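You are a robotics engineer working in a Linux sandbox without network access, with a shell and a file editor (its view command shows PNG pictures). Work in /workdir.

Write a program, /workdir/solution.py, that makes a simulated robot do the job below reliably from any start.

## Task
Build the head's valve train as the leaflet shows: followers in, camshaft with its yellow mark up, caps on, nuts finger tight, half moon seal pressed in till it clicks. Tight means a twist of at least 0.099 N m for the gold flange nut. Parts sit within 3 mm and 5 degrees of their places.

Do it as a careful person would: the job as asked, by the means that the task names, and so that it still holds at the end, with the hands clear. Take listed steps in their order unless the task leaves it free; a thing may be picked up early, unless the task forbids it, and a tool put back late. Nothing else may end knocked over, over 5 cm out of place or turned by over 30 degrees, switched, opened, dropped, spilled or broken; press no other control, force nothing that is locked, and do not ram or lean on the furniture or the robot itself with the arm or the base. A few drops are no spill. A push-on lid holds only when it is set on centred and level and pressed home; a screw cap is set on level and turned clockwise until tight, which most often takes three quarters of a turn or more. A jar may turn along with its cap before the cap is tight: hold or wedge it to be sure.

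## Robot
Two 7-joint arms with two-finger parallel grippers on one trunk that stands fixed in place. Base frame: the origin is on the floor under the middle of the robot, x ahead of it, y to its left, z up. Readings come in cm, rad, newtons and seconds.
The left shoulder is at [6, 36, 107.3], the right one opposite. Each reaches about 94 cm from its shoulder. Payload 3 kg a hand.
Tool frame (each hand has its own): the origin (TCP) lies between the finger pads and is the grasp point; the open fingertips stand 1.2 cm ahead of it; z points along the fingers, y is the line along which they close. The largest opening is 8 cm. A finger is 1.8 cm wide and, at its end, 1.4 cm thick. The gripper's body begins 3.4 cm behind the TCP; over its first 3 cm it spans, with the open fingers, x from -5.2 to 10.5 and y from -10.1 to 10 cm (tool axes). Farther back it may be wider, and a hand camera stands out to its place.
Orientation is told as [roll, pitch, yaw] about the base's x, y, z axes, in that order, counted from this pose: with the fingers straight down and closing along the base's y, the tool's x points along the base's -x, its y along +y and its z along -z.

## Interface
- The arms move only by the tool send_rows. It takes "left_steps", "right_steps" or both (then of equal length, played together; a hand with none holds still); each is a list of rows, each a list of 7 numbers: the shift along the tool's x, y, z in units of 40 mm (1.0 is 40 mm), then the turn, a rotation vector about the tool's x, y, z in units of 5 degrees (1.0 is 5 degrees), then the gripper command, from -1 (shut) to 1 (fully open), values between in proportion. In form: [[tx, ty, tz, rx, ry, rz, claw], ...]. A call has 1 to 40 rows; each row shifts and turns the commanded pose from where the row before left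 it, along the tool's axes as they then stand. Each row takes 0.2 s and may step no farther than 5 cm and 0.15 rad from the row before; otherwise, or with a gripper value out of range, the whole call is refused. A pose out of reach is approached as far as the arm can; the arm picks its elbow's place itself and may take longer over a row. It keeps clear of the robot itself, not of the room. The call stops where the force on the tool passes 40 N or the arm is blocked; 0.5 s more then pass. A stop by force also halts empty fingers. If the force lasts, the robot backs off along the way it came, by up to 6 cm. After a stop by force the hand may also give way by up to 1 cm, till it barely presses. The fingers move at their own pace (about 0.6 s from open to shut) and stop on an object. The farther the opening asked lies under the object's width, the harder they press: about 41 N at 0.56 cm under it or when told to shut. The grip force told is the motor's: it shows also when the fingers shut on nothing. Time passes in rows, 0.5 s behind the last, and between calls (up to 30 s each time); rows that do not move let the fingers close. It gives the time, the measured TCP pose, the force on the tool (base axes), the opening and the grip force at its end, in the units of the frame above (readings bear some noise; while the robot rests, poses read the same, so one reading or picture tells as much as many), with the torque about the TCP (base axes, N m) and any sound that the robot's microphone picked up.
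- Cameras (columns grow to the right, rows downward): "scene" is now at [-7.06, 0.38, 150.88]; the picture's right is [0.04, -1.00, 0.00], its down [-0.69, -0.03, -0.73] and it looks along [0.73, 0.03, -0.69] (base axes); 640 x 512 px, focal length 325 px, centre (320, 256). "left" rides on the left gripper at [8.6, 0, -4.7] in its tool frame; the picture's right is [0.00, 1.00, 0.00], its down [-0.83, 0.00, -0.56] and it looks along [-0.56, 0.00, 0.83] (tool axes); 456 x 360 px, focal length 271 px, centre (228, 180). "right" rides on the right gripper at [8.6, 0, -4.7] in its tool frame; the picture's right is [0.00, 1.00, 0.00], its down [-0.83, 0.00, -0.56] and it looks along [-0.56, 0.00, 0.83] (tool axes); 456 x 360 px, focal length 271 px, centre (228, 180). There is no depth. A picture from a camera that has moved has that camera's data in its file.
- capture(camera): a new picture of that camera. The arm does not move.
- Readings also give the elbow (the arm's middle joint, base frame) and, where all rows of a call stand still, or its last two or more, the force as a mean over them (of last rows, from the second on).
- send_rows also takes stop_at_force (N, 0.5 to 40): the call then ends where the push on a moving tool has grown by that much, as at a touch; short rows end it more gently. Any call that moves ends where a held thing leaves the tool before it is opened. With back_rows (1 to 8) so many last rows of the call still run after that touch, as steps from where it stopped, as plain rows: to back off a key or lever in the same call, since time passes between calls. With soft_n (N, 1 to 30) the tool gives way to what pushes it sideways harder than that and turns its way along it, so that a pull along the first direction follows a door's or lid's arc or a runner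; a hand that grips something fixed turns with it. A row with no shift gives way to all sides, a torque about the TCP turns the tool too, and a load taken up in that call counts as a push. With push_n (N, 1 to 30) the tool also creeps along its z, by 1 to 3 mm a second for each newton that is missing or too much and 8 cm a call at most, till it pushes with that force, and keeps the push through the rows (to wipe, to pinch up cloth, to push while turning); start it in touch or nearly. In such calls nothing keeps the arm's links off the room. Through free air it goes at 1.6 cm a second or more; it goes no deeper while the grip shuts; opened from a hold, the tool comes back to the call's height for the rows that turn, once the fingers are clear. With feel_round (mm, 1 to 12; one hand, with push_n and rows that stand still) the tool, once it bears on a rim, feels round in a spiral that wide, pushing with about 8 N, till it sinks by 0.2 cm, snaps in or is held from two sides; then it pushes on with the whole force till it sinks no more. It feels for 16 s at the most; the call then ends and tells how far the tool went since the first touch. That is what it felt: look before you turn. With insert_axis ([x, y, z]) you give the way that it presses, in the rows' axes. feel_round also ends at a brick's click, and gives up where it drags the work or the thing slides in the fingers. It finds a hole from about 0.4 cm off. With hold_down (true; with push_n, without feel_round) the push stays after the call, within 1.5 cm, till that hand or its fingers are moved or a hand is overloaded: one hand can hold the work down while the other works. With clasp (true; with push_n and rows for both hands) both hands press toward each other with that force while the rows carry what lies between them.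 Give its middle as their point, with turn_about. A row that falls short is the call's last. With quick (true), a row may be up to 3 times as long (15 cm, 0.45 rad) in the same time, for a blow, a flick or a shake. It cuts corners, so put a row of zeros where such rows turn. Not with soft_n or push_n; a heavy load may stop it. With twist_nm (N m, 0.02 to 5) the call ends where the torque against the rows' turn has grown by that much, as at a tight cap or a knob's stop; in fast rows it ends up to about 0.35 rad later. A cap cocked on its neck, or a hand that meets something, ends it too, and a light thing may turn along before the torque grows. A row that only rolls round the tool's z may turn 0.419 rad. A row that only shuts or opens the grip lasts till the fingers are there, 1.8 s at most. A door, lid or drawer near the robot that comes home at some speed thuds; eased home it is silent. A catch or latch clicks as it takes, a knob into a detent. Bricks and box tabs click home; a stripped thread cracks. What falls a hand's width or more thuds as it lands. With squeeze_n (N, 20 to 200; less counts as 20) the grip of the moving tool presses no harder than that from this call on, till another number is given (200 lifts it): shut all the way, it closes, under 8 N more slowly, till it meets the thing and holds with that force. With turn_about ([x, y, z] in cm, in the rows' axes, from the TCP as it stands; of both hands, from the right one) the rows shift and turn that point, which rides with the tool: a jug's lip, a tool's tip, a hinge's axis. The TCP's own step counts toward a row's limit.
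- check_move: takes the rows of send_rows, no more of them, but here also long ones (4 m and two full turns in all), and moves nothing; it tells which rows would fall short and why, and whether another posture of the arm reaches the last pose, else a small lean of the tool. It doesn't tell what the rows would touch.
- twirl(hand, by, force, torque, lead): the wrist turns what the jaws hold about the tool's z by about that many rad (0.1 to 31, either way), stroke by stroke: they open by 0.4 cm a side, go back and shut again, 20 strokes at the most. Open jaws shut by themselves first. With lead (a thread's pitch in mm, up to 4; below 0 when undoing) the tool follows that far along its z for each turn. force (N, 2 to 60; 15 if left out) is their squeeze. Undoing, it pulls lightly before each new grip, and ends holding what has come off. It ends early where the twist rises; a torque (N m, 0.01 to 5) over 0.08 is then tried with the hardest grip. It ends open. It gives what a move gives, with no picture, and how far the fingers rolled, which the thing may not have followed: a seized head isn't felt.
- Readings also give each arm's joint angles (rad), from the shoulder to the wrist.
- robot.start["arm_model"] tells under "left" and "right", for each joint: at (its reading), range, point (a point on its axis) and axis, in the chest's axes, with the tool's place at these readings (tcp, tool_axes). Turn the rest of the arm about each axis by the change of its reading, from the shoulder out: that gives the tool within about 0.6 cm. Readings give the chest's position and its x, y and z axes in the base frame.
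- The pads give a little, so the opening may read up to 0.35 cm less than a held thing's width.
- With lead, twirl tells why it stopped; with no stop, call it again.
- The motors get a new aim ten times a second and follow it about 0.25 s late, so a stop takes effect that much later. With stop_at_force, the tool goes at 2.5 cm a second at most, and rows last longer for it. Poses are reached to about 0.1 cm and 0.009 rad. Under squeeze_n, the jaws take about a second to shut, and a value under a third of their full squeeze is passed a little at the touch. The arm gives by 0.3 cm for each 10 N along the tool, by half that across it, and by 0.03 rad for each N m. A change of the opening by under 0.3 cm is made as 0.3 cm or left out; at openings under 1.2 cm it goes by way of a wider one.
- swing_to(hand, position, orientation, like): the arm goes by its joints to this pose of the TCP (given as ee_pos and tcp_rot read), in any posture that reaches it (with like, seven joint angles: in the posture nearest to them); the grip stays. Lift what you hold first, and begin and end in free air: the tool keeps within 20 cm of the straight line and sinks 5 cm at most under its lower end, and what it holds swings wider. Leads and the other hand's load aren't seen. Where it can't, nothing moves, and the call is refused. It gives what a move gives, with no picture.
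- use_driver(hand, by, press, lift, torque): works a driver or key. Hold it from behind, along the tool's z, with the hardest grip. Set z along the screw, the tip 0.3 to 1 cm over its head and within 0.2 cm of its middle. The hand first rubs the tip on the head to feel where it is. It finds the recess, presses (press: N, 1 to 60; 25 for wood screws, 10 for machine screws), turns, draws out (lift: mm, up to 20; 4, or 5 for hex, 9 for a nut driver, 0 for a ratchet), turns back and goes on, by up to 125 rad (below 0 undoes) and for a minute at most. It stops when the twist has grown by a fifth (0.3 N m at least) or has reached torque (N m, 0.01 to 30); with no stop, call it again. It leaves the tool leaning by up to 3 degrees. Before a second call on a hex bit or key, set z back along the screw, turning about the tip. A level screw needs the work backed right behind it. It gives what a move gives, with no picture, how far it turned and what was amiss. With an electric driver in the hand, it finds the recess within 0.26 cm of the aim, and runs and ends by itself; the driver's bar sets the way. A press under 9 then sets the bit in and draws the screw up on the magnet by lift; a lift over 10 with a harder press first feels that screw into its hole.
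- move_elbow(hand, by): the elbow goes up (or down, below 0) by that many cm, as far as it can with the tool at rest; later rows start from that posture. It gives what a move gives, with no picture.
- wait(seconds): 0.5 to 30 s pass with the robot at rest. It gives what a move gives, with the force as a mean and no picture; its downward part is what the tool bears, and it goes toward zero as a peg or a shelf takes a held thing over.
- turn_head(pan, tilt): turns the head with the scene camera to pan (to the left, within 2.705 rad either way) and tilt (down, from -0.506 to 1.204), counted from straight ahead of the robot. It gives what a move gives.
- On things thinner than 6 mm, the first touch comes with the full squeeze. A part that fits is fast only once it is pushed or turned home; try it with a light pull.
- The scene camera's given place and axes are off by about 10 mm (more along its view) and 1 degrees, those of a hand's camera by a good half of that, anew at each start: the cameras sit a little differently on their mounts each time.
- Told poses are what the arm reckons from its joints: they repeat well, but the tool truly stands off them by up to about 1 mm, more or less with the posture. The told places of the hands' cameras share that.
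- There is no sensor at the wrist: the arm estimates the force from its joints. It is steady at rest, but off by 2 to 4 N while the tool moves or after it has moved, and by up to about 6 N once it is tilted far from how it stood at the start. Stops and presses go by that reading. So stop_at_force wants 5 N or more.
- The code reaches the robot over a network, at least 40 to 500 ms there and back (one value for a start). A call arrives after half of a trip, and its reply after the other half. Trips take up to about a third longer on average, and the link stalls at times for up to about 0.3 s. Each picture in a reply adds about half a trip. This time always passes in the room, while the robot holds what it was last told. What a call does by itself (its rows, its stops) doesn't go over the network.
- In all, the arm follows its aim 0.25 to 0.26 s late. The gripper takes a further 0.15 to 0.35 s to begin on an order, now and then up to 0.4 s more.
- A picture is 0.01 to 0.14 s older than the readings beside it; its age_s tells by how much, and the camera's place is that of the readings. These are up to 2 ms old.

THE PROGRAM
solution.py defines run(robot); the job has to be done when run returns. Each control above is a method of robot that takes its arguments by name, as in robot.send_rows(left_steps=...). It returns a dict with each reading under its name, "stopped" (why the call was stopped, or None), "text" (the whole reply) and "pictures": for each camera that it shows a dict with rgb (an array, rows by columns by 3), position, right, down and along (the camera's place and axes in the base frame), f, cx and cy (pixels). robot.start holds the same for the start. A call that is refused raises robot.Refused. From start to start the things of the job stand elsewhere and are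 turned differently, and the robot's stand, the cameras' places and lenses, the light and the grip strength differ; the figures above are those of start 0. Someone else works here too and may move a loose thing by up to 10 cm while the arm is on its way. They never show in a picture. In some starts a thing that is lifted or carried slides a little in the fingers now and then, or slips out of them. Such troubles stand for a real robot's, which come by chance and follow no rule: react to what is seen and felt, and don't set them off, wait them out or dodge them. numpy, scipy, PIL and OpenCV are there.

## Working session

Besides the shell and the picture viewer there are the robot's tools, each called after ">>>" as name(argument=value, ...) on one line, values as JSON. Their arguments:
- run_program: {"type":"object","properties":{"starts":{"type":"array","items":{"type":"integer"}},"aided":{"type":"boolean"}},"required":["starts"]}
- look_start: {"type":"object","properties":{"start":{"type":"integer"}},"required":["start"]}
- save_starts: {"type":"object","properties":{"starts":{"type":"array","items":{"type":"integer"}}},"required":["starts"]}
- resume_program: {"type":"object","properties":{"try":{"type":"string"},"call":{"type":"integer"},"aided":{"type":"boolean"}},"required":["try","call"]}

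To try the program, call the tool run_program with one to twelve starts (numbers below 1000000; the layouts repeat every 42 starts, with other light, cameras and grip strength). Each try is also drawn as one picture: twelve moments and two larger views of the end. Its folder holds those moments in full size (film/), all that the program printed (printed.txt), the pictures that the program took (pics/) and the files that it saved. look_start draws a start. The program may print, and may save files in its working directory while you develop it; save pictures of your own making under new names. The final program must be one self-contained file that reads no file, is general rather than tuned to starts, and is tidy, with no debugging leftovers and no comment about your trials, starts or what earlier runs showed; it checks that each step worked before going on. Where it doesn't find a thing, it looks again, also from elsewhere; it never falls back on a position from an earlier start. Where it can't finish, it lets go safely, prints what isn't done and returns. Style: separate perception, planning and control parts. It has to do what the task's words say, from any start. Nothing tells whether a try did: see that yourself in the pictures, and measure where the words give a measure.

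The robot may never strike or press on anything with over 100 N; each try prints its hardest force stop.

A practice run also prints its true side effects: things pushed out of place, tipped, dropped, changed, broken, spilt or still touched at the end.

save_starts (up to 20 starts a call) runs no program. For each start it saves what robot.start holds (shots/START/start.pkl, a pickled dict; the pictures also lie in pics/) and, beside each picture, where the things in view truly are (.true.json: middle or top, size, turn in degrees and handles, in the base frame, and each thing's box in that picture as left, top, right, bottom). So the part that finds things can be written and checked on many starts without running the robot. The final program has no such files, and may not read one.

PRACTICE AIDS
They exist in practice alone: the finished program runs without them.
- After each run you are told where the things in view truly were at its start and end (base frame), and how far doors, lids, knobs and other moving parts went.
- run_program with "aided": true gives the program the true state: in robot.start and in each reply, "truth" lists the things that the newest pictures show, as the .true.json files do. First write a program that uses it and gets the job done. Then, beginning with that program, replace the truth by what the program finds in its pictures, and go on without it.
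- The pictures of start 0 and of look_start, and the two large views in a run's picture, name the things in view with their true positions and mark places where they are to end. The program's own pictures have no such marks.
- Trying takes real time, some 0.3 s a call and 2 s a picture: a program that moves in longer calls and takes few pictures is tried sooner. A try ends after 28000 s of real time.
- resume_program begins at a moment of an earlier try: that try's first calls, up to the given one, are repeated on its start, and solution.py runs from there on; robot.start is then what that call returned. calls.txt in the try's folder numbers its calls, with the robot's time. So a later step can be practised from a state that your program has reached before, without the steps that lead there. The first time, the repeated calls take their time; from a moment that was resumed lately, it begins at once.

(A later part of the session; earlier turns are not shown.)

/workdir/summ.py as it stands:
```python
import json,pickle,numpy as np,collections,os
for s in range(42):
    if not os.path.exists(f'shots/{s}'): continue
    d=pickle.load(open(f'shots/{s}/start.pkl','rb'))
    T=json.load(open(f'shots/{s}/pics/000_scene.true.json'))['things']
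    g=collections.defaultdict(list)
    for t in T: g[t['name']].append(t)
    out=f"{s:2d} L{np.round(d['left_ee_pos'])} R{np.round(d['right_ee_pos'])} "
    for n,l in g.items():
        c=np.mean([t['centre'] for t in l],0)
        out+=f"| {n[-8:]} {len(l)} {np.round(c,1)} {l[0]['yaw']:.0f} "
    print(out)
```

View /workdir/view/a.png

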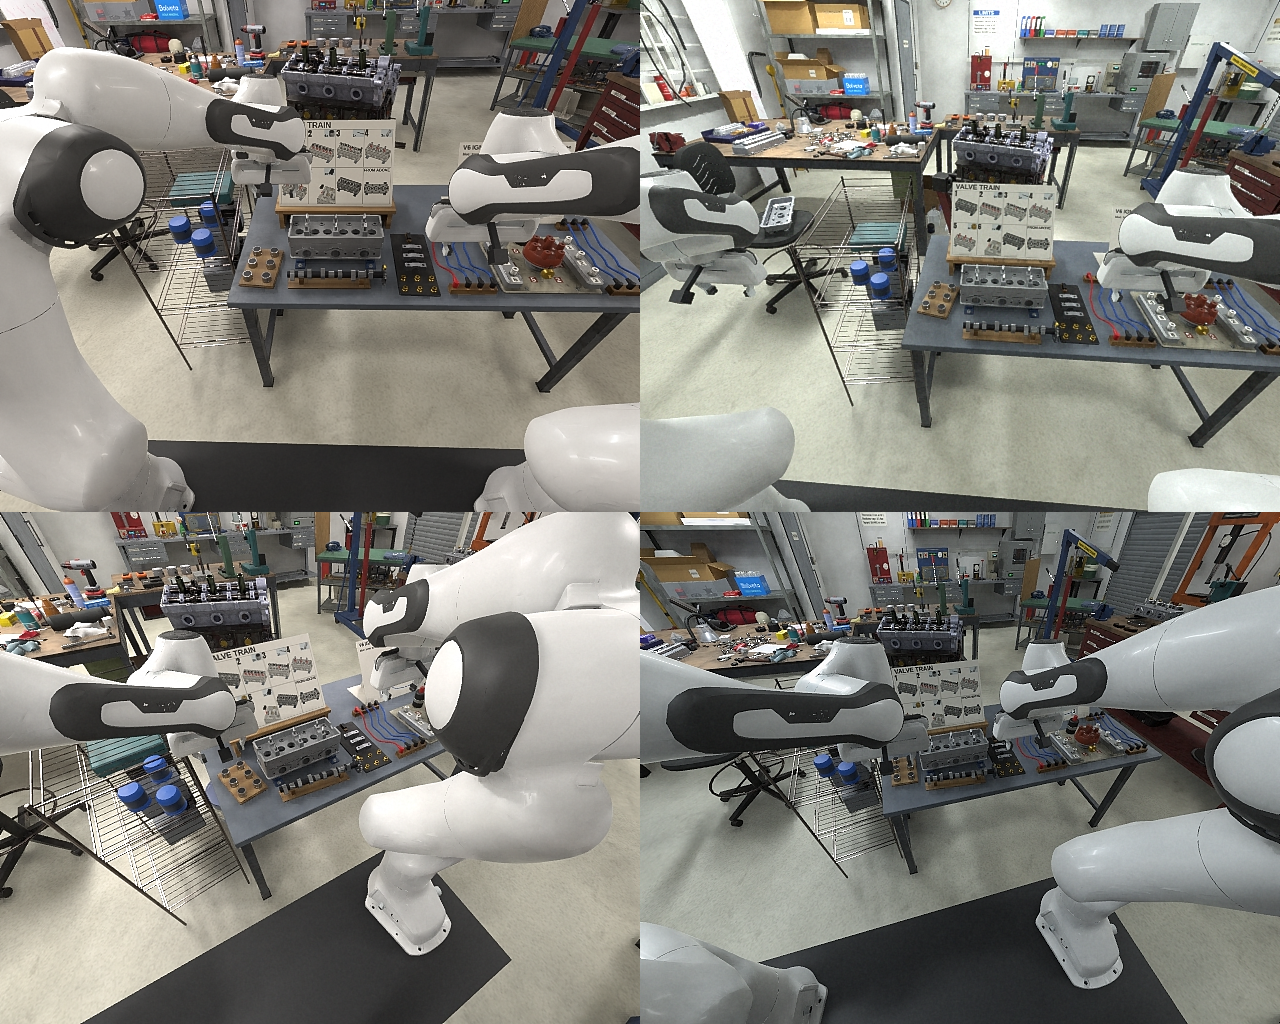

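```bash
cd /workdir; sed -i 's/range(42)/range(200)/' summ.py; python3 summ.py | grep -E "^ ?(0|42|16|58|100|14|56|20|62|6|48) "; python3 -c "
import pickle,numpy as np
for s in list(range(42))+[42,58,100]:
    d=pickle.load(open(f'shots/{s}/start.pkl','rb'))
    print(s,d['chest position'],d['chest axes'],d['head pan, tilt'],[ (round(p['f'],1),p['cx'],p['cy']) for p in d['pictures'].values()], d['left_tcp_rot'],d['right_tcp_rot'])
"
```

```text
 0 L[ 68.  16. 104.] R[ 45. -29. 105.] | follower 6 [70.8 23.8 74.3] -95 | camshaft 1 [64.5 -1.  76.2] -90 | cam cap 3 [ 75.1 -27.8  73.8] -2 | ange nut 6 [ 63.6 -27.4  73.3] -92 
 6 L[ 48.   7. 104.] R[ 42. -33. 105.] | follower 6 [77.4 12.7 74.3] -85 | camshaft 1 [ 61.7 -11.6  76.2] -89 | cam cap 3 [ 76.9 -36.6  73.8] 2 | ange nut 6 [ 65.4 -37.1  73.3] -88 
14 L[ 42.  57. 106.] R[ 44. -37. 108.] | follower 6 [77.3 12.6 74.3] -103 | camshaft 1 [ 61.7 -12.8  76.2] -91 | cam cap 3 [ 76.1 -36.8  73.8] 0 | ange nut 6 [ 64.6 -36.8  73.3] -90 
16 L[ 48.  -8. 103.] R[ 40. -57. 111.] | follower 6 [ 64.2 -12.3  74.3] -78 | camshaft 1 [ 49.5 -37.4  76.2] -95 | cam cap 3 [ 61.1 -61.8  73.8] -1 | ange nut 6 [ 49.6 -61.6  73.3] -91 
20 L[ 41.   3. 110.] R[ 45. -36. 106.] | follower 6 [78.   2.6 74.3] -92 | camshaft 1 [ 64.7 -20.8  76.2] -95 | cam cap 3 [ 77.8 -45.4  73.8] -3 | ange nut 6 [ 66.3 -44.9  73.3] -93 
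42 L[ 50.  13. 113.] R[ 53. -31. 108.] | follower 6 [70.8 23.8 74.3] -95 | camshaft 1 [64.5 -1.  76.2] -90 | cam cap 3 [ 75.1 -27.8  73.8] -2 | ange nut 6 [ 63.6 -27.4  73.3] -92 
48 L[ 63.  13. 110.] R[ 45. -32. 112.] | follower 6 [77.4 12.7 74.3] -85 | camshaft 1 [ 61.7 -11.6  76.2] -89 | cam cap 3 [ 76.9 -36.6  73.8] 2 | ange nut 6 [ 65.4 -37.1  73.3] -88 
56 L[ 42.  57. 107.] R[ 45. -28. 103.] | follower 6 [77.3 12.6 74.3] -103 | camshaft 1 [ 61.7 -12.8  76.2] -91 | cam cap 3 [ 76.1 -36.8  73.8] 0 | ange nut 6 [ 64.6 -36.8  73.3] -90 
58 L[ 48.  -2. 103.] R[ 37. -39. 112.] | follower 6 [ 64.2 -12.3  74.3] -78 | camshaft 1 [ 49.5 -37.4  76.2] -95 | cam cap 3 [ 61.1 -61.8  73.8] -1 | ange nut 6 [ 49.6 -61.6  73.3] -91 
62 L[ 48.   7. 105.] R[ 39. -39. 104.] | follower 6 [78.   2.6 74.3] -92 | camshaft 1 [ 64.7 -20.8  76.2] -95 | cam cap 3 [ 77.8 -45.4  73.8] -3 | ange nut 6 [ 66.3 -44.9  73.3] -93 
100 L[ 48.  -1. 112.] R[ 41. -56. 112.] | follower 6 [ 64.2 -12.3  74.3] -78 | camshaft 1 [ 49.5 -37.4  76.2] -95 | cam cap 3 [ 61.1 -61.8  73.8] -1 | ange nut 6 [ 49.6 -61.6  73.3] -91 
0 [0.01, 0.01, 107.31] [[1.0, 0.0, 0.0], [0.0, 1.0, 0.0], [0.0, 0.0, 1.0]] [0.04, 0.757] [(324.9, 320.0, 256.0), (270.6, 228.0, 180.0), (270.6, 228.0, 180.0)] [0.0, 0.0, 0.0] [0.0, 0.0, 0.002]
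1 [0.0, 0.0, 107.3] [[1.0, 0.0, 0.0], [0.0, 1.0, 0.0], [0.0, 0.0, 1.0]] [-0.056, 0.745] [(287.6, 320.0, 256.0), (270.6, 228.0, 180.0), (270.6, 228.0, 180.0)] [0.0, 0.0, -0.002] [0.0, 0.0, 0.0]
2 [-0.01, -0.0, 107.32] [[1.0, 0.0, 0.0], [0.0, 1.0, 0.0], [0.0, 0.0, 1.0]] [-0.113, 0.777] [(260.4, 320.0, 256.0), (270.6, 228.0, 180.0), (270.6, 228.0, 180.0)] [0.0, 0.0, 0.0] [0.0, 0.002, 0.0]
3 [0.01, -0.01, 107.3] [[1.0, 0.0, 0.0], [0.0, 1.0, 0.0], [0.0, 0.0, 1.0]] [-0.194, 0.902] [(330.5, 320.0, 256.0), (270.6, 228.0, 180.0), (270.6, 228.0, 180.0)] [0.0, 0.002, 0.002] [0.0, 0.0, 0.0]
4 [-0.01, 0.01, 107.29] [[1.0, 0.0, 0.0], [0.0, 1.0, 0.0], [0.0, 0.0, 1.0]] [-0.077, 0.834] [(299.0, 320.0, 256.0), (270.6, 228.0, 180.0), (270.6, 228.0, 180.0)] [0.0, 0.0, 0.0] [0.0, -0.002, 0.0]
5 [0.02, 0.01, 107.3] [[1.0, 0.0, 0.0], [0.0, 1.0, 0.0], [0.0, 0.0, 1.0]] [-0.075, 0.759] [(311.0, 320.0, 256.0), (270.6, 228.0, 180.0), (270.6, 228.0, 180.0)] [0.0, 0.0, 0.0] [0.0, 0.0, 0.0]
6 [-0.01, 0.01, 107.3] [[1.0, 0.0, 0.0], [0.0, 1.0, 0.0], [0.0, 0.0, 1.0]] [-0.195, 0.777] [(322.6, 320.0, 256.0), (270.6, 228.0, 180.0), (270.6, 228.0, 180.0)] [0.0, 0.0, 0.002] [0.0, 0.0, 0.0]
7 [-0.02, -0.0, 107.3] [[1.0, 0.0, 0.0], [0.0, 1.0, 0.0], [0.0, 0.0, 1.0]] [0.134, 0.756] [(330.6, 320.0, 256.0), (270.6, 228.0, 180.0), (270.6, 228.0, 180.0)] [0.0, 0.0, 0.0] [0.0, 0.0, 0.0]
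8 [0.01, -0.0, 107.29] [[1.0, 0.0, 0.0], [0.0, 1.0, 0.0], [0.0, 0.0, 1.0]] [-0.091, 0.754] [(281.2, 320.0, 256.0), (270.6, 228.0, 180.0), (270.6, 228.0, 180.0)] [0.0, 0.0, -0.002] [-0.005, -0.002, 0.0]
9 [0.01, -0.01, 107.32] [[1.0, 0.0, 0.0], [0.0, 1.0, 0.0], [0.0, 0.0, 1.0]] [-0.087, 0.757] [(267.4, 320.0, 256.0), (270.6, 228.0, 180.0), (270.6, 228.0, 180.0)] [0.0, 0.0, 0.0] [0.0, 0.002, -0.001]
10 [-0.01, -0.01, 107.3] [[1.0, 0.0, 0.0], [0.0, 1.0, 0.0], [0.0, 0.0, 1.0]] [0.0, 0.759] [(297.4, 320.0, 256.0), (270.6, 228.0, 180.0), (270.6, 228.0, 180.0)] [0.0, 0.0, 0.0] [0.0, -0.002, 0.0]
11 [0.0, -0.01, 107.3] [[1.0, 0.0, 0.0], [0.0, 1.0, 0.0], [0.0, 0.0, 1.0]] [-0.208, 0.768] [(253.2, 320.0, 256.0), (270.6, 228.0, 180.0), (270.6, 228.0, 180.0)] [0.0, 0.0, 0.002] [0.0, 0.0, 0.0]
12 [0.01, -0.0, 107.28] [[1.0, 0.0, 0.0], [0.0, 1.0, 0.0], [0.0, 0.0, 1.0]] [-0.059, 0.742] [(292.5, 320.0, 256.0), (270.6, 228.0, 180.0), (270.6, 228.0, 180.0)] [0.0, 0.0, 0.0] [0.0, 0.0, 0.0]
13 [0.01, 0.0, 107.29] [[1.0, 0.0, 0.0], [0.0, 1.0, 0.0], [0.0, 0.0, 1.0]] [0.014, 0.738] [(279.9, 320.0, 256.0), (270.6, 228.0, 180.0), (270.6, 228.0, 180.0)] [0.0, 0.0, 0.0] [-0.002, -0.002, 0.002]
14 [-0.01, -0.0, 107.31] [[1.0, 0.0, 0.0], [0.0, 1.0, 0.0], [0.0, 0.0, 1.0]] [0.063, 0.604] [(295.8, 320.0, 256.0), (270.6, 228.0, 180.0), (270.6, 228.0, 180.0)] [0.0, 0.0, 0.0] [0.0, 0.0, 0.0]
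15 [0.0, -0.0, 107.31] [[1.0, 0.0, 0.0], [0.0, 1.0, 0.0], [0.0, 0.0, 1.0]] [-0.04, 0.747] [(320.0, 320.0, 256.0), (270.6, 228.0, 180.0), (270.6, 228.0, 180.0)] [0.0, 0.0, 0.002] [0.0, 0.0, 0.0]
16 [0.0, -0.0, 107.3] [[1.0, 0.0, 0.0], [0.0, 1.0, 0.0], [0.0, 0.0, 1.0]] [-0.504, 0.82] [(273.9, 320.0, 256.0), (270.6, 228.0, 180.0), (270.6, 228.0, 180.0)] [0.0, 0.0, 0.0] [0.0, -0.002, 0.0]
17 [0.01, -0.02, 107.31] [[1.0, 0.0, 0.0], [0.0, 1.0, 0.0], [0.0, 0.0, 1.0]] [-0.087, 0.759] [(270.4, 320.0, 256.0), (270.6, 228.0, 180.0), (270.6, 228.0, 180.0)] [0.0, 0.0, -0.002] [0.002, 0.002, -0.001]
18 [-0.01, -0.02, 107.3] [[1.0, 0.0, 0.0], [0.0, 1.0, 0.0], [0.0, 0.0, 1.0]] [0.024, 0.761] [(300.0, 320.0, 256.0), (270.6, 228.0, 180.0), (270.6, 228.0, 180.0)] [0.0, 0.0, 0.0] [0.0, 0.002, 0.0]
19 [-0.0, 0.01, 107.29] [[1.0, 0.0, 0.0], [0.0, 1.0, 0.0], [0.0, 0.0, 1.0]] [-0.002, 0.757] [(317.8, 320.0, 256.0), (270.6, 228.0, 180.0), (270.6, 228.0, 180.0)] [0.0, 0.0, 0.001] [0.0, 0.0, 0.0]
20 [-0.01, -0.02, 107.31] [[1.0, 0.0, 0.0], [0.0, 1.0, 0.0], [0.0, 0.0, 1.0]] [-0.258, 0.744] [(242.7, 320.0, 256.0), (270.6, 228.0, 180.0), (270.6, 228.0, 180.0)] [0.0, 0.0, 0.0] [0.0, 0.0, 0.0]
21 [0.0, 0.0, 107.31] [[1.0, 0.0, 0.0], [0.0, 1.0, 0.0], [0.0, 0.0, 1.0]] [0.033, 0.759] [(312.6, 320.0, 256.0), (270.6, 228.0, 180.0), (270.6, 228.0, 180.0)] [0.0, -0.001, -0.002] [0.0, 0.0, 0.0]
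22 [-0.0, -0.01, 107.31] [[1.0, 0.0, 0.0], [0.0, 1.0, 0.0], [0.0, 0.0, 1.0]] [-0.021, 0.74] [(246.4, 320.0, 256.0), (270.6, 228.0, 180.0), (270.6, 228.0, 180.0)] [0.002, 0.004, -0.002] [0.0, 0.0, 0.0]
23 [0.02, 0.01, 107.3] [[1.0, 0.0, 0.0], [0.0, 1.0, 0.0], [0.0, 0.0, 1.0]] [-0.079, 0.853] [(281.3, 320.0, 256.0), (270.6, 228.0, 180.0), (270.6, 228.0, 180.0)] [0.0, 0.0, 0.0] [0.0, 0.0, 0.0]
24 [-0.01, 0.0, 107.31] [[1.0, 0.0, 0.0], [0.0, 1.0, 0.0], [0.0, 0.0, 1.0]] [-0.141, 0.614] [(312.5, 320.0, 256.0), (270.6, 228.0, 180.0), (270.6, 228.0, 180.0)] [0.0, 0.0, 0.0] [0.0, 0.0, -0.002]
25 [-0.02, 0.01, 107.28] [[1.0, 0.0, 0.0], [0.0, 1.0, 0.0], [0.0, 0.0, 1.0]] [0.045, 0.759] [(255.4, 320.0, 256.0), (270.6, 228.0, 180.0), (270.6, 228.0, 180.0)] [0.0, 0.0, -0.002] [0.0, 0.002, -0.002]
26 [0.01, -0.0, 107.3] [[1.0, 0.0, 0.0], [0.0, 1.0, 0.0], [0.0, 0.0, 1.0]] [0.047, 0.742] [(292.6, 320.0, 256.0), (270.6, 228.0, 180.0), (270.6, 228.0, 180.0)] [0.0, 0.0, 0.0] [0.0, 0.0, 0.0]
27 [0.0, 0.01, 107.29] [[1.0, 0.0, 0.0], [0.0, 1.0, 0.0], [0.0, 0.0, 1.0]] [0.014, 0.763] [(315.0, 320.0, 256.0), (270.6, 228.0, 180.0), (270.6, 228.0, 180.0)] [0.0, 0.0, 0.0] [0.0, 0.0, 0.0]
28 [0.01, -0.01, 107.3] [[1.0, 0.0, 0.0], [0.0, 1.0, 0.0], [0.0, 0.0, 1.0]] [-0.068, 0.768] [(238.9, 320.0, 256.0), (270.6, 228.0, 180.0), (270.6, 228.0, 180.0)] [0.0, 0.0, 0.0] [0.0, -0.002, 0.002]
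29 [0.01, 0.0, 107.29] [[1.0, 0.0, 0.0], [0.0, 1.0, 0.0], [0.0, 0.0, 1.0]] [0.012, 0.756] [(259.5, 320.0, 256.0), (270.6, 228.0, 180.0), (270.6, 228.0, 180.0)] [0.0, 0.0, -0.002] [0.0, -0.002, 0.002]
30 [-0.02, 0.01, 107.31] [[1.0, 0.0, 0.0], [0.0, 1.0, 0.0], [0.0, 0.0, 1.0]] [-0.058, 0.754] [(276.2, 320.0, 256.0), (270.6, 228.0, 180.0), (270.6, 228.0, 180.0)] [0.0, 0.0, 0.0] [0.0, 0.002, -0.002]
31 [-0.0, 0.02, 107.3] [[1.0, 0.0, 0.0], [0.0, 1.0, 0.0], [0.0, 0.0, 1.0]] [-0.099, 0.766] [(254.8, 320.0, 256.0), (270.6, 228.0, 180.0), (270.6, 228.0, 180.0)] [0.0, 0.002, 0.0] [-0.002, 0.0, 0.002]
32 [0.01, -0.0, 107.32] [[1.0, 0.0, 0.0], [0.0, 1.0, 0.0], [0.0, 0.0, 1.0]] [0.016, 0.763] [(284.1, 320.0, 256.0), (270.6, 228.0, 180.0), (270.6, 228.0, 180.0)] [0.0, -0.002, 0.0] [0.0, 0.0, 0.0]
33 [0.02, -0.01, 107.33] [[1.0, 0.0, 0.0], [0.0, 1.0, 0.0], [0.0, 0.0, 1.0]] [-0.019, 0.74] [(265.7, 320.0, 256.0), (270.6, 228.0, 180.0), (270.6, 228.0, 180.0)] [0.0, 0.0, 0.0] [0.0, 0.002, 0.0]
34 [0.01, -0.01, 107.31] [[1.0, 0.0, 0.0], [0.0, 1.0, 0.0], [0.0, 0.0, 1.0]] [-0.051, 0.752] [(262.3, 320.0, 256.0), (270.6, 228.0, 180.0), (270.6, 228.0, 180.0)] [0.0, 0.0, 0.0] [0.0, 0.0, 0.0]
35 [0.0, 0.0, 107.29] [[1.0, 0.0, 0.0], [0.0, 1.0, 0.0], [0.0, 0.0, 1.0]] [0.026, 0.754] [(239.1, 320.0, 256.0), (270.6, 228.0, 180.0), (270.6, 228.0, 180.0)] [0.0, 0.0, -0.002] [0.0, 0.0, 0.0]
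36 [0.02, 0.01, 107.29] [[1.0, 0.0, 0.0], [0.0, 1.0, 0.0], [0.0, 0.0, 1.0]] [0.017, 0.757] [(249.7, 320.0, 256.0), (270.6, 228.0, 180.0), (270.6, 228.0, 180.0)] [0.0, 0.0, -0.002] [0.0, 0.0, 0.0]
37 [-0.0, 0.01, 107.3] [[1.0, 0.0, 0.0], [0.0, 1.0, 0.0], [0.0, 0.0, 1.0]] [0.026, 0.74] [(263.4, 320.0, 256.0), (270.6, 228.0, 180.0), (270.6, 228.0, 180.0)] [0.0, 0.0, 0.0] [0.0, 0.0, -0.002]
38 [0.01, 0.01, 107.3] [[1.0, 0.0, 0.0], [0.0, 1.0, 0.0], [0.0, 0.0, 1.0]] [-0.072, 0.752] [(246.7, 320.0, 256.0), (270.6, 228.0, 180.0), (270.6, 228.0, 180.0)] [0.0, 0.002, 0.0] [0.0, 0.0, 0.0]
39 [0.02, 0.0, 107.3] [[1.0, 0.0, 0.0], [0.0, 1.0, 0.0], [0.0, 0.0, 1.0]] [-0.04, 0.778] [(321.1, 320.0, 256.0), (270.6, 228.0, 180.0), (270.6, 228.0, 180.0)] [0.0, 0.0, 0.0] [0.0, 0.002, 0.0]
40 [-0.01, -0.01, 107.29] [[1.0, 0.0, 0.0], [0.0, 1.0, 0.0], [0.0, 0.0, 1.0]] [-0.073, 0.756] [(250.2, 320.0, 256.0), (270.6, 228.0, 180.0), (270.6, 228.0, 180.0)] [0.0, 0.0, 0.0] [0.0, 0.0, 0.0]
41 [-0.0, 0.01, 107.29] [[1.0, 0.0, 0.0], [0.0, 1.0, 0.0], [0.0, 0.0, 1.0]] [-0.12, 0.749] [(281.4, 320.0, 256.0), (270.6, 228.0, 180.0), (270.6, 228.0, 180.0)] [0.0, 0.0, 0.0] [0.0, 0.0, 0.0]
42 [0.0, 0.01, 107.3] [[1.0, 0.0, 0.0], [0.0, 1.0, 0.0], [0.0, 0.0, 1.0]] [-0.047, 0.74] [(309.4, 320.0, 256.0), (270.6, 228.0, 180.0), (270.6, 228.0, 180.0)] [0.0, 0.0, 0.0] [0.0, -0.002, 0.0]
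58 [0.01, -0.02, 107.28] [[1.0, 0.0, 0.0], [0.0, 1.0, 0.0], [0.0, 0.0, 1.0]] [-0.504, 0.81] [(282.4, 320.0, 256.0), (270.6, 228.0, 180.0), (270.6, 228.0, 180.0)] [0.0, 0.0, -0.002] [0.0, 0.0, 0.0]
100 [-0.01, -0.0, 107.29] [[1.0, 0.0, 0.0], [0.0, 1.0, 0.0], [0.0, 0.0, 1.0]] [-0.415, 0.798] [(266.0, 320.0, 256.0), (270.6, 228.0, 180.0), (270.6, 228.0, 180.0)] [0.0, 0.0, 0.0] [0.0, 0.0, 0.0]
```

```bash
mkdir -p /workdir/dev; cd /workdir; cat > dev/base.py <<'E'
import numpy as np, pickle, time
from scipy.spatial.transform import Rotation as Rot
R0=np.diag([-1.,1.,-1.])
CAM_T=np.array([8.6,0,-4.7])
CAM_R=np.array([[0,1,0],[-0.8274,0,-0.5617],[-0.5617,0,0.8274]]).T
def rot_of(rpy): return Rot.from_euler('xyz',rpy).as_matrix()@R0
def rpy_of(R): return Rot.from_matrix(R@R0).as_euler('xyz')
def ypr(yaw=0,pitch=0,roll=0): return rot_of(np.radians([roll,pitch,yaw]))
class B:
    def __init__(s,robot):
        s.r=robot; s.last=robot.start; s.grip={'left':1.,'right':1.}; s.n=0; s.log=[]
    def pose(s,h): return np.array(s.last[h+'_ee_pos'],float), rot_of(s.last[h+'_tcp_rot'])
    def call(s,name,**k):
        t=time.time()
        o=getattr(s.r,name)(**k)
        if 'left_ee_pos' in o: s.last=o
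        return o
    def rows(s,h,p,R,g=None,step=4.5,n=None):
        p0,Ra=s.pose(h)
        if g is not None: s.grip[h]=g
        rv=Rot.from_matrix(Ra.T@R).as_rotvec(); d=np.array(p)-p0
        if n is None: n=int(max(1,np.ceil(np.linalg.norm(d)/step),np.ceil(np.linalg.norm(rv)/0.14)))
        rows=[]
        for i in range(n):
            Ri=Ra@Rot.from_rotvec(rv*i/n).as_matrix()
            rows.append([*(Ri.T@d/n/4),*(np.degrees(rv/n)/5),s.grip[h]])
        return [[float(x) for x in r] for r in rows]
    def move(s,h,p,R,g=None,step=4.5,n=None,say=True,**k):
        o=s.call('send_rows',**{h+'_steps':s.rows(h,p,R,g,step,n)},**k)
        p1,R1=s.pose(h)
        if say: print(h,'->',np.round(p,2),'err',np.round(p1-p,2),np.round(Rot.from_matrix(R1@R.T).as_rotvec(),3),'F',o[h+'_ft_force'],'gap',o[h+'_finger_gap'],o[h+'_finger_force'],'stop',o['stopped'],list(o.get('pictures',{})),'t',o['time'])
        return o
    def shot(s,cam,name=None):
        o=s.call('capture',camera=cam)
        pic=o['pictures'][cam]
        rec=dict(pic); rec['name']=name; rec['cam']=cam
        if cam!='scene': rec['tcp']=s.pose(cam)
        rec['truth']=o.get('truth')
        s.log.append(rec)
        return pic
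    def look(s,h,target,dist,yaw=0,elev=56,name=None):
        "camera at dist from target, looking down by elev degrees, heading yaw"
        R=ypr(yaw,elev-55.83)
        along=R@CAM_R[:,2]
        p=np.array(target)-dist*along-R@CAM_T
        s.move(h,p,R)
        return s.shot(h,name)
    def save(s,f='log.pkl'): pickle.dump(s.log,open(f,'wb'))
E
cat > dev/e1.py <<'E'
def run(robot):
    b=B(robot)
    print(robot.start.get('truth'))
    print([m for m in dir(robot) if not m.startswith('_')])
    o=b.move('right',[50,-45,105],ypr())
    print(o['text']); print(o.keys())
    b.shot('scene')
    b.look('left',[102,0,91],36,0,25,'leaf')
    b.look('left',[102,10,91],28,0,25,'leafL')
    b.look('left',[102,-10,91],28,0,25,'leafR')
    b.look('left',[78,0,82],30,0,56,'head')
    b.look('left',[78,0,82],28,0,85,'headtop')
    b.look('left',[64,0,76],28,0,85,'camtop')
    b.look('left',[70,24,75],25,0,85,'foltop')
    b.move('left',[55,36,105],ypr())
    b.look('right',[72,-27,74],28,0,85,'tray')
    b.look('right',[64,-27,74],17,0,56,'nuts')
    b.look('right',[76,-27,74],17,0,56,'caps')
    b.look('right',[84,-27,74],17,0,56,'seal')
    b.move('right',[50,-45,105],ypr())
    b.save()
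E
cat dev/base.py dev/e1.py > solution.py
```

```text
(no output)
```

>>> run_program(starts=[0], aided=true)

```text
start 0: the program ran to its end; ended at 33 s after 26 calls; force stops 0; side effects: none; picture: runs/005_start0/film.png
truly, at the start (base frame, cm): cam follower middle [65.1, 27.5, 74.3], turned -95.0 degrees; cam follower middle [64.6, 21.3, 74.3], turned -95.0 degrees; cam follower middle [71.1, 26.9, 74.3], turned -95.0 degrees; cam follower middle [70.5, 20.8, 74.3], turned -95.0 degrees; cam follower middle [77.1, 26.4, 74.3], turned -95.0 degrees; cam follower middle [76.5, 20.2, 74.3], turned -95.0 degrees; new camshaft middle [64.5, -1.0, 76.2], turned -90.0 degrees; cam cap middle [70.5, -27.6, 73.8], turned -2.0 degrees; cam cap middle [75.1, -27.8, 73.8], turned -2.0 degrees; cam cap middle [79.7, -27.9, 73.8], turned -2.0 degrees; gold flange nut middle [61.4, -22.9, 73.3], turned -92.0 degrees; gold flange nut middle [61.3, -27.4, 73.3], turned -92.0 degrees; gold flange nut middle [61.2, -31.9, 73.3], turned -92.0 degrees; gold flange nut middle [66.0, -23.0, 73.3], turned -92.0 degrees; gold flange nut middle [65.9, -27.5, 73.3], turned -92.0 degrees; gold flange nut middle [65.8, -32.0, 73.3], turned -92.0 degrees
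truly, at the end (base frame, cm): cam follower middle [65.1, 27.5, 74.3], turned -95.0 degrees; cam follower middle [64.6, 21.3, 74.3], turned -95.0 degrees; cam follower middle [71.1, 26.9, 74.3], turned -95.0 degrees; cam follower middle [70.5, 20.8, 74.3], turned -95.0 degrees; cam follower middle [77.1, 26.4, 74.3], turned -95.0 degrees; cam follower middle [76.5, 20.2, 74.3], turned -95.0 degrees; new camshaft middle [64.5, -1.0, 76.2], turned -90.0 degrees; cam cap middle [70.5, -27.6, 73.8], turned -2.0 degrees; cam cap middle [75.1, -27.8, 73.8], turned -2.0 degrees; cam cap middle [79.7, -27.9, 73.8], turned -2.0 degrees; gold flange nut middle [61.4, -22.9, 73.3], turned -92.0 degrees; gold flange nut middle [61.3, -27.4, 73.3], turned -92.0 degrees; gold flange nut middle [61.2, -31.9, 73.3], turned -92.0 degrees; gold flange nut middle [66.0, -23.0, 73.3], turned -92.0 degrees; gold flange nut middle [65.9, -27.5, 73.3], turned -92.0 degrees; gold flange nut middle [65.8, -32.0, 73.3], turned -92.0 degrees
3]
right_ft_torque: [-0.01, 0.24, 0.01]
right_finger_gap: 8.0
right_finger_force: 0.0
right_joint angles: [-0.059, -0.274, -0.138, 2.426, -0.045, 0.988, -0.168]
right_elbow: [5.19, -37.09, 139.9]
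right joints allow a turn about the tool's z of: [2.269, -4.189]
chest position: [0.01, 0.01, 107.31]
chest axes: [[1.0, 0.0, 0.0], [0.0, 1.0, 0.0], [0.0, 0.0, 1.0]]
head pan, tilt: [0.04, 0.757]
dict_keys(['stopped', 'text', 'time', 'left_ee_pos', 'left_tcp_rot', 'left_ft_force', 'left_ft_torque', 'left_finger_gap', 'left_finger_force', 'left_joint angles', 'left_elbow', 'right_ee_pos', 'right_tcp_rot', 'right_ft_force', 'right_ft_torque', 'right_finger_gap', 'right_finger_force', 'right_joint angles', 'right_elbow', "right joints allow a turn about the tool's z of", 'chest position', 'chest axes', 'head pan, tilt', 'truth', 'pictures'])
left -> [ 79.16   0.   106.59] err [-0.07 -0.03 -0.02] [-0.001  0.002  0.002] F [-1.2, 0.5, -0.3] gap 8.0 0.0 stop None [] t 4.3
left -> [ 86.42  10.   103.2 ] err [ 0.07 -0.01  0.14] [-0.004  0.002  0.   ] F [-1.2, 0.7, 0.5] gap 8.0 0.1 stop None [] t 5.8
left -> [ 86.42 -10.   103.2 ] err [-0.15  8.5  -0.  ] [ 0.003 -0.001 -0.   ] F [-0.8, 1.3, 0.5] gap 8.0 0.1 stop None [] t 7.5
left -> [ 69.81   0.   102.15] err [ 0.    0.09 -0.11] [ 0.004 -0.005 -0.002] F [0.4, 1.2, -0.6] gap 8.0 0.2 stop None [] t 9.7
left -> [ 80.78   0.   101.6 ] err [-7.76  0.03  0.33] [-0.    -0.361 -0.002] F [-0.9, 1.7, 0.2] gap 8.0 0.1 stop None [] t 11.6
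left -> [66.78  0.   95.6 ] err [1.18 0.19 1.3 ] [-0.003 -0.083 -0.004] F [-0.4, 2.8, -0.9] gap 8.0 0.1 stop None [] t 13.3
left -> [73.04 24.   91.61] err [-0.09  0.02  0.08] [ 0.    -0.001  0.005] F [-0.8, 1.6, -0.5] gap 8.0 0.1 stop None [] t 15.5
left -> [ 55  36 105] err [ 0.18 -0.14 -0.06] [ 0.     0.    -0.004] F [-1.8, 0.3, 0.1] gap 8.0 0.0 stop None [] t 18.5
right -> [ 74.78 -27.    93.6 ] err [-0.07 -0.15 -0.01] [ 0.004 -0.006 -0.007] F [0.1, 0.1, -0.9] gap 8.0 0.1 stop None [] t 23.3
right -> [ 63.08 -27.    83.37] err [ 0.01 -0.08  0.2 ] [-0.002  0.006  0.   ] F [0.0, -1.7, -0.8] gap 8.0 0.1 stop None [] t 25.6
right -> [ 75.08 -27.    83.37] err [ 0.06 -0.04 -0.13] [-0.     0.001  0.001] F [0.4, -0.6, -0.1] gap 8.0 0.0 stop None [] t 28.0
right -> [ 83.08 -27.    83.37] err [-0.06  0.1   0.07] [-0.     0.002  0.003] F [-0.1, 0.0, -1.9] gap 8.0 0.2 stop None [] t 29.5
right -> [ 50 -45 105] err [-0.06  0.01 -0.15] [ 0.002 -0.007  0.004] F [0.3, 0.3, -0.9] gap 8.0 0.2 stop None [] t 32.4
```

```bash
cd /workdir; ls -R runs/005_start0; head -c 6000 runs/005_start0/printed.txt | tail -c 3500; cat runs/005_start0/calls.txt
```

```text
runs/005_start0:
calls.txt
film
film.png
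log.pkl
pics
printed.txt
solution.py

runs/005_start0/film:
00_0s.png
01_2s.png
02_2s.png
03_7s.png
04_13s.png
05_13s.png
06_19s.png
07_19s.png
08_26s.png
09_32s.png
10_32s.png
11_33s.png

runs/005_start0/pics:
000_left.json
000_left.png
000_right.json
000_right.png
000_scene.json
000_scene.png
002_scene.json
002_scene.png
004_left.json
004_left.png
006_left.json
006_left.png
009_left.json
009_left.png
011_left.json
011_left.png
013_left.json
013_left.png
016_left.json
016_left.png
018_left.json
018_left.png
022_right.json
022_right.png
025_right.json
025_right.png
027_right.json
027_right.png
029_right.json
029_right.png
, 'yaw': -92.0, 'tilt': 0, 'foot_top_z': [72.8, 73.9]}, {'name': 'gold flange nut', 'centre': [66.0, -23.0, 73.3], 'size': [1.3, 1.5, 1.1], 'yaw': -92.0, 'tilt': 0, 'foot_top_z': [72.8, 73.9]}, {'name': 'gold flange nut', 'centre': [65.9, -27.5, 73.3], 'size': [1.3, 1.5, 1.1], 'yaw': -92.0, 'tilt': 0, 'foot_top_z': [72.8, 73.9]}, {'name': 'gold flange nut', 'centre': [65.8, -32.0, 73.3], 'size': [1.3, 1.5, 1.1], 'yaw': -92.0, 'tilt': 0, 'foot_top_z': [72.8, 73.9]}]
['Refused', 'start']
right -> [ 50 -45 105] err [-0.07  0.   -0.04] [0.    0.    0.002] F [1.2, 1.1, -1.3] gap 8.0 0.0 stop None [] t 2.2
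time: 2.2
left_ee_pos: [67.74, 15.66, 104.14]
left_tcp_rot: [0.0, 0.0, 0.0]
left_ft_force: [-0.5, 0.3, -0.2]
left_ft_torque: [0.02, -0.07, -0.02]
left_finger_gap: 8.0
left_finger_force: 0.0
left_joint angles: [0.222, 0.335, 0.11, 1.696, -0.04, 1.112, 0.344]
left_elbow: [23.5, 31.11, 134.52]
right_ee_pos: [49.93, -45.0, 104.96]
right_tcp_rot: [0.0, 0.0, 0.002]
right_ft_force: [1.2, 1.1, -1.3]
right_ft_torque: [-0.01, 0.24, 0.01]
right_finger_gap: 8.0
right_finger_force: 0.0
right_joint angles: [-0.059, -0.274, -0.138, 2.426, -0.045, 0.988, -0.168]
right_elbow: [5.19, -37.09, 139.9]
right joints allow a turn about the tool's z of: [2.269, -4.189]
chest position: [0.01, 0.01, 107.31]
chest axes: [[1.0, 0.0, 0.0], [0.0, 1.0, 0.0], [0.0, 0.0, 1.0]]
head pan, tilt: [0.04, 0.757]
dict_keys(['stopped', 'text', 'time', 'left_ee_pos', 'left_tcp_rot', 'left_ft_force', 'left_ft_torque', 'left_finger_gap', 'left_finger_force', 'left_joint angles', 'left_elbow', 'right_ee_pos', 'right_tcp_rot', 'right_ft_force', 'right_ft_torque', 'right_finger_gap', 'right_finger_force', 'right_joint angles', 'right_elbow', "right joints allow a turn about the tool's z of", 'chest position', 'chest axes', 'head pan, tilt', 'truth', 'pictures'])
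left -> [ 79.16   0.   106.59] err [-0.07 -0.03 -0.02] [-0.001  0.002  0.002] F [-1.2, 0.5, -0.3] gap 8.0 0.0 stop None [] t 4.3
left -> [ 86.42  10.   103.2 ] err [ 0.07 -0.01  0.14] [-0.004  0.002  0.   ] F [-1.2, 0.7, 0.5] gap 8.0 0.1 stop None [] t 5.8
left -> [ 86.42 -10.   103.2 ] err [-0.15  8.5  -0.  ] [ 0.003 -0.001 -0.   ] F [-0.8, 1.3, 0.5] gap 8.0 0.1 stop None [] t 7.5
left -> [ 69.81   0.   102.15] err [ 0.    0.09 -0.11] [ 0.004 -0.005 -0.002] F [0.4, 1.2, -0.6] gap 8.0 0.2 stop None [] t 9.7
left -> [ 80.78   0.   101.6 ] err [-7.76  0.03  0.33] [-0.    -0.361 -0.002] F [-0.9, 1.7, 0.2] gap 8.0 0.1 stop None [] t 11.6
left -> [66.78  0.   95.6 ] err [1.18 0.19 1.3 ] [-0.003 -0.083 -0.004] F [-0.4, 2.8, -0.9] gap 8.0 0.1 stop None [] t 13.3
left -> [73.04 24.   91.61] err [-0.09  0.02  0.08] [ 0.    -0.001  0.005] F [-0.8, 1.6, -0.5] gap 8.0 0.1 stop None [] t 15.5
left -> [ 55  36 105] err [ 0.18 -0.14 -0.06] [ 0.     0.    -0.004] F [-1.8, 0.3, 0.1] gap 8.0 0.0 stop None [] t 18.5
right -> [ 74.78 -27.    93.6 ] err [-0.07 -0.15 -0.01] [ 0.004 -0.006 -0.007] F [0.1, 0.1, -0.9] gap 8.0 0.1 stop None [] t 23.3
right -> [ 63.08 -27.    83.37] err [ 0.01 -0.08  0.2 ] [-0.002  0.006  0.   ] F [0.0, -1.7, -0.8] gap 8.0 0.1 stop None [] t 25.6
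right -> [ 75.08 -27.    83.37] err [ 0.06 -0.04 -0.13] [-0.     0.001  0.001] F [0.4, -0.6, -0.1] gap 8.0 0.0 stop None [] t 28.0
right -> [ 83.08 -27.    83.37] err [-0.06  0.1   0.07] [-0.     0.002  0.003] F [-0.1, 0.0, -1.9] gap 8.0 0.2 stop None [] t 29.5
right -> [ 50 -45 105] err [-0.06  0.01 -0.15] [ 0.002 -0.007  0.004] F [0.3, 0.3, -0.9] gap 8.0 0.2 stop None [] t 32.4
1 2.2 s send_rows
2 2.4 s capture
3 4.3 s send_rows
4 4.5 s capture
5 5.8 s send_rows
6 6.0 s capture
7 7.5 s send_rows
8 7.6 s capture
9 9.7 s send_rows
10 9.9 s capture
11 11.6 s send_rows
12 11.8 s capture
13 13.3 s send_rows
14 13.4 s capture
15 15.5 s send_rows
16 15.7 s capture
17 18.5 s send_rows
18 23.3 s send_rows
19 23.4 s capture
20 25.6 s send_rows
21 25.9 s capture
22 28.0 s send_rows
23 28.2 s capture
24 29.5 s send_rows
25 29.7 s capture
26 32.4 s send_rows
```

View /workdir/runs/005_start0/film.png

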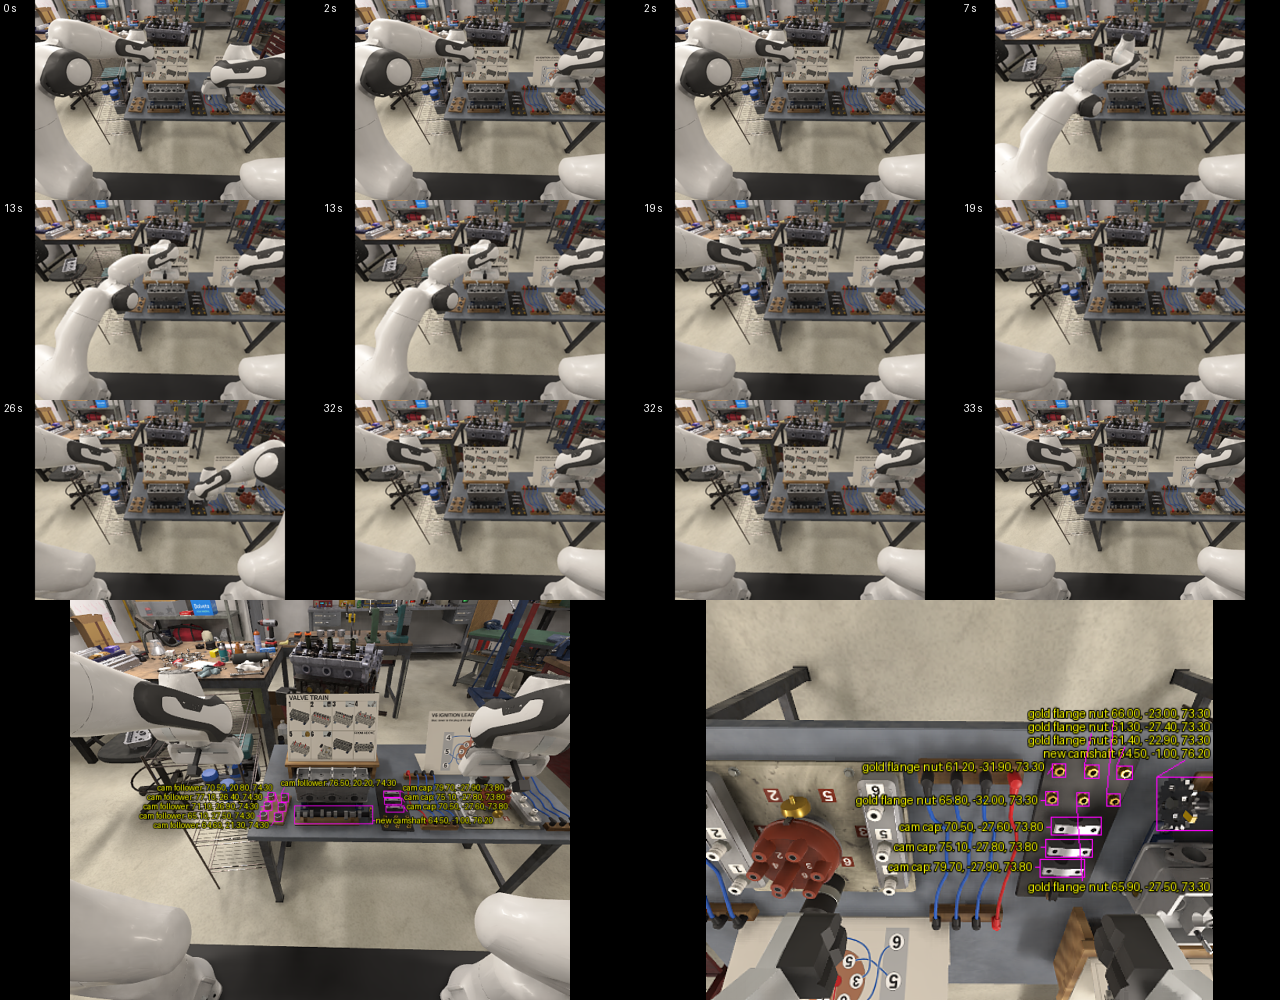

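```bash
cd /workdir; cat > dev/mont.py <<'E'
import sys,cv2,numpy as np
# usage: mont.py out scale cols [rot] files...
out,sc,cols=sys.argv[1],float(sys.argv[2]),int(sys.argv[3]); fs=sys.argv[4:]
rot=False
if fs[0]=='rot': rot=True; fs=fs[1:]
ims=[]
for f in fs:
    im=cv2.imread(f)
    if rot: im=im[::-1,::-1]
    im=cv2.resize(np.ascontiguousarray(im),None,fx=sc,fy=sc,interpolation=cv2.INTER_CUBIC)
    cv2.putText(im,f.split('/')[-1][:-4],(4,14),0,0.5,(0,255,255),1)
    ims.append(im)
h=max(i.shape[0] for i in ims); w=max(i.shape[1] for i in ims)
ims=[np.pad(i,((0,h-i.shape[0]),(0,w-i.shape[1]),(0,0))) for i in ims]
while len(ims)%cols: ims.append(np.zeros_like(ims[0]))
cv2.imwrite(out,np.vstack([np.hstack(ims[i:i+cols]) for i in range(0,len(ims),cols)]))
E
P=runs/005_start0/pics; python3 dev/mont.py view/a.png 2 2 rot $P/004_left.png $P/006_left.png $P/009_left.png $P/011_left.png;  python3 dev/mont.py view/b.png 2 2 rot $P/016_left.png $P/018_left.png $P/022_right.png $P/025_right.png $P/027_right.png $P/029_right.png
```

```text
(no output)
```

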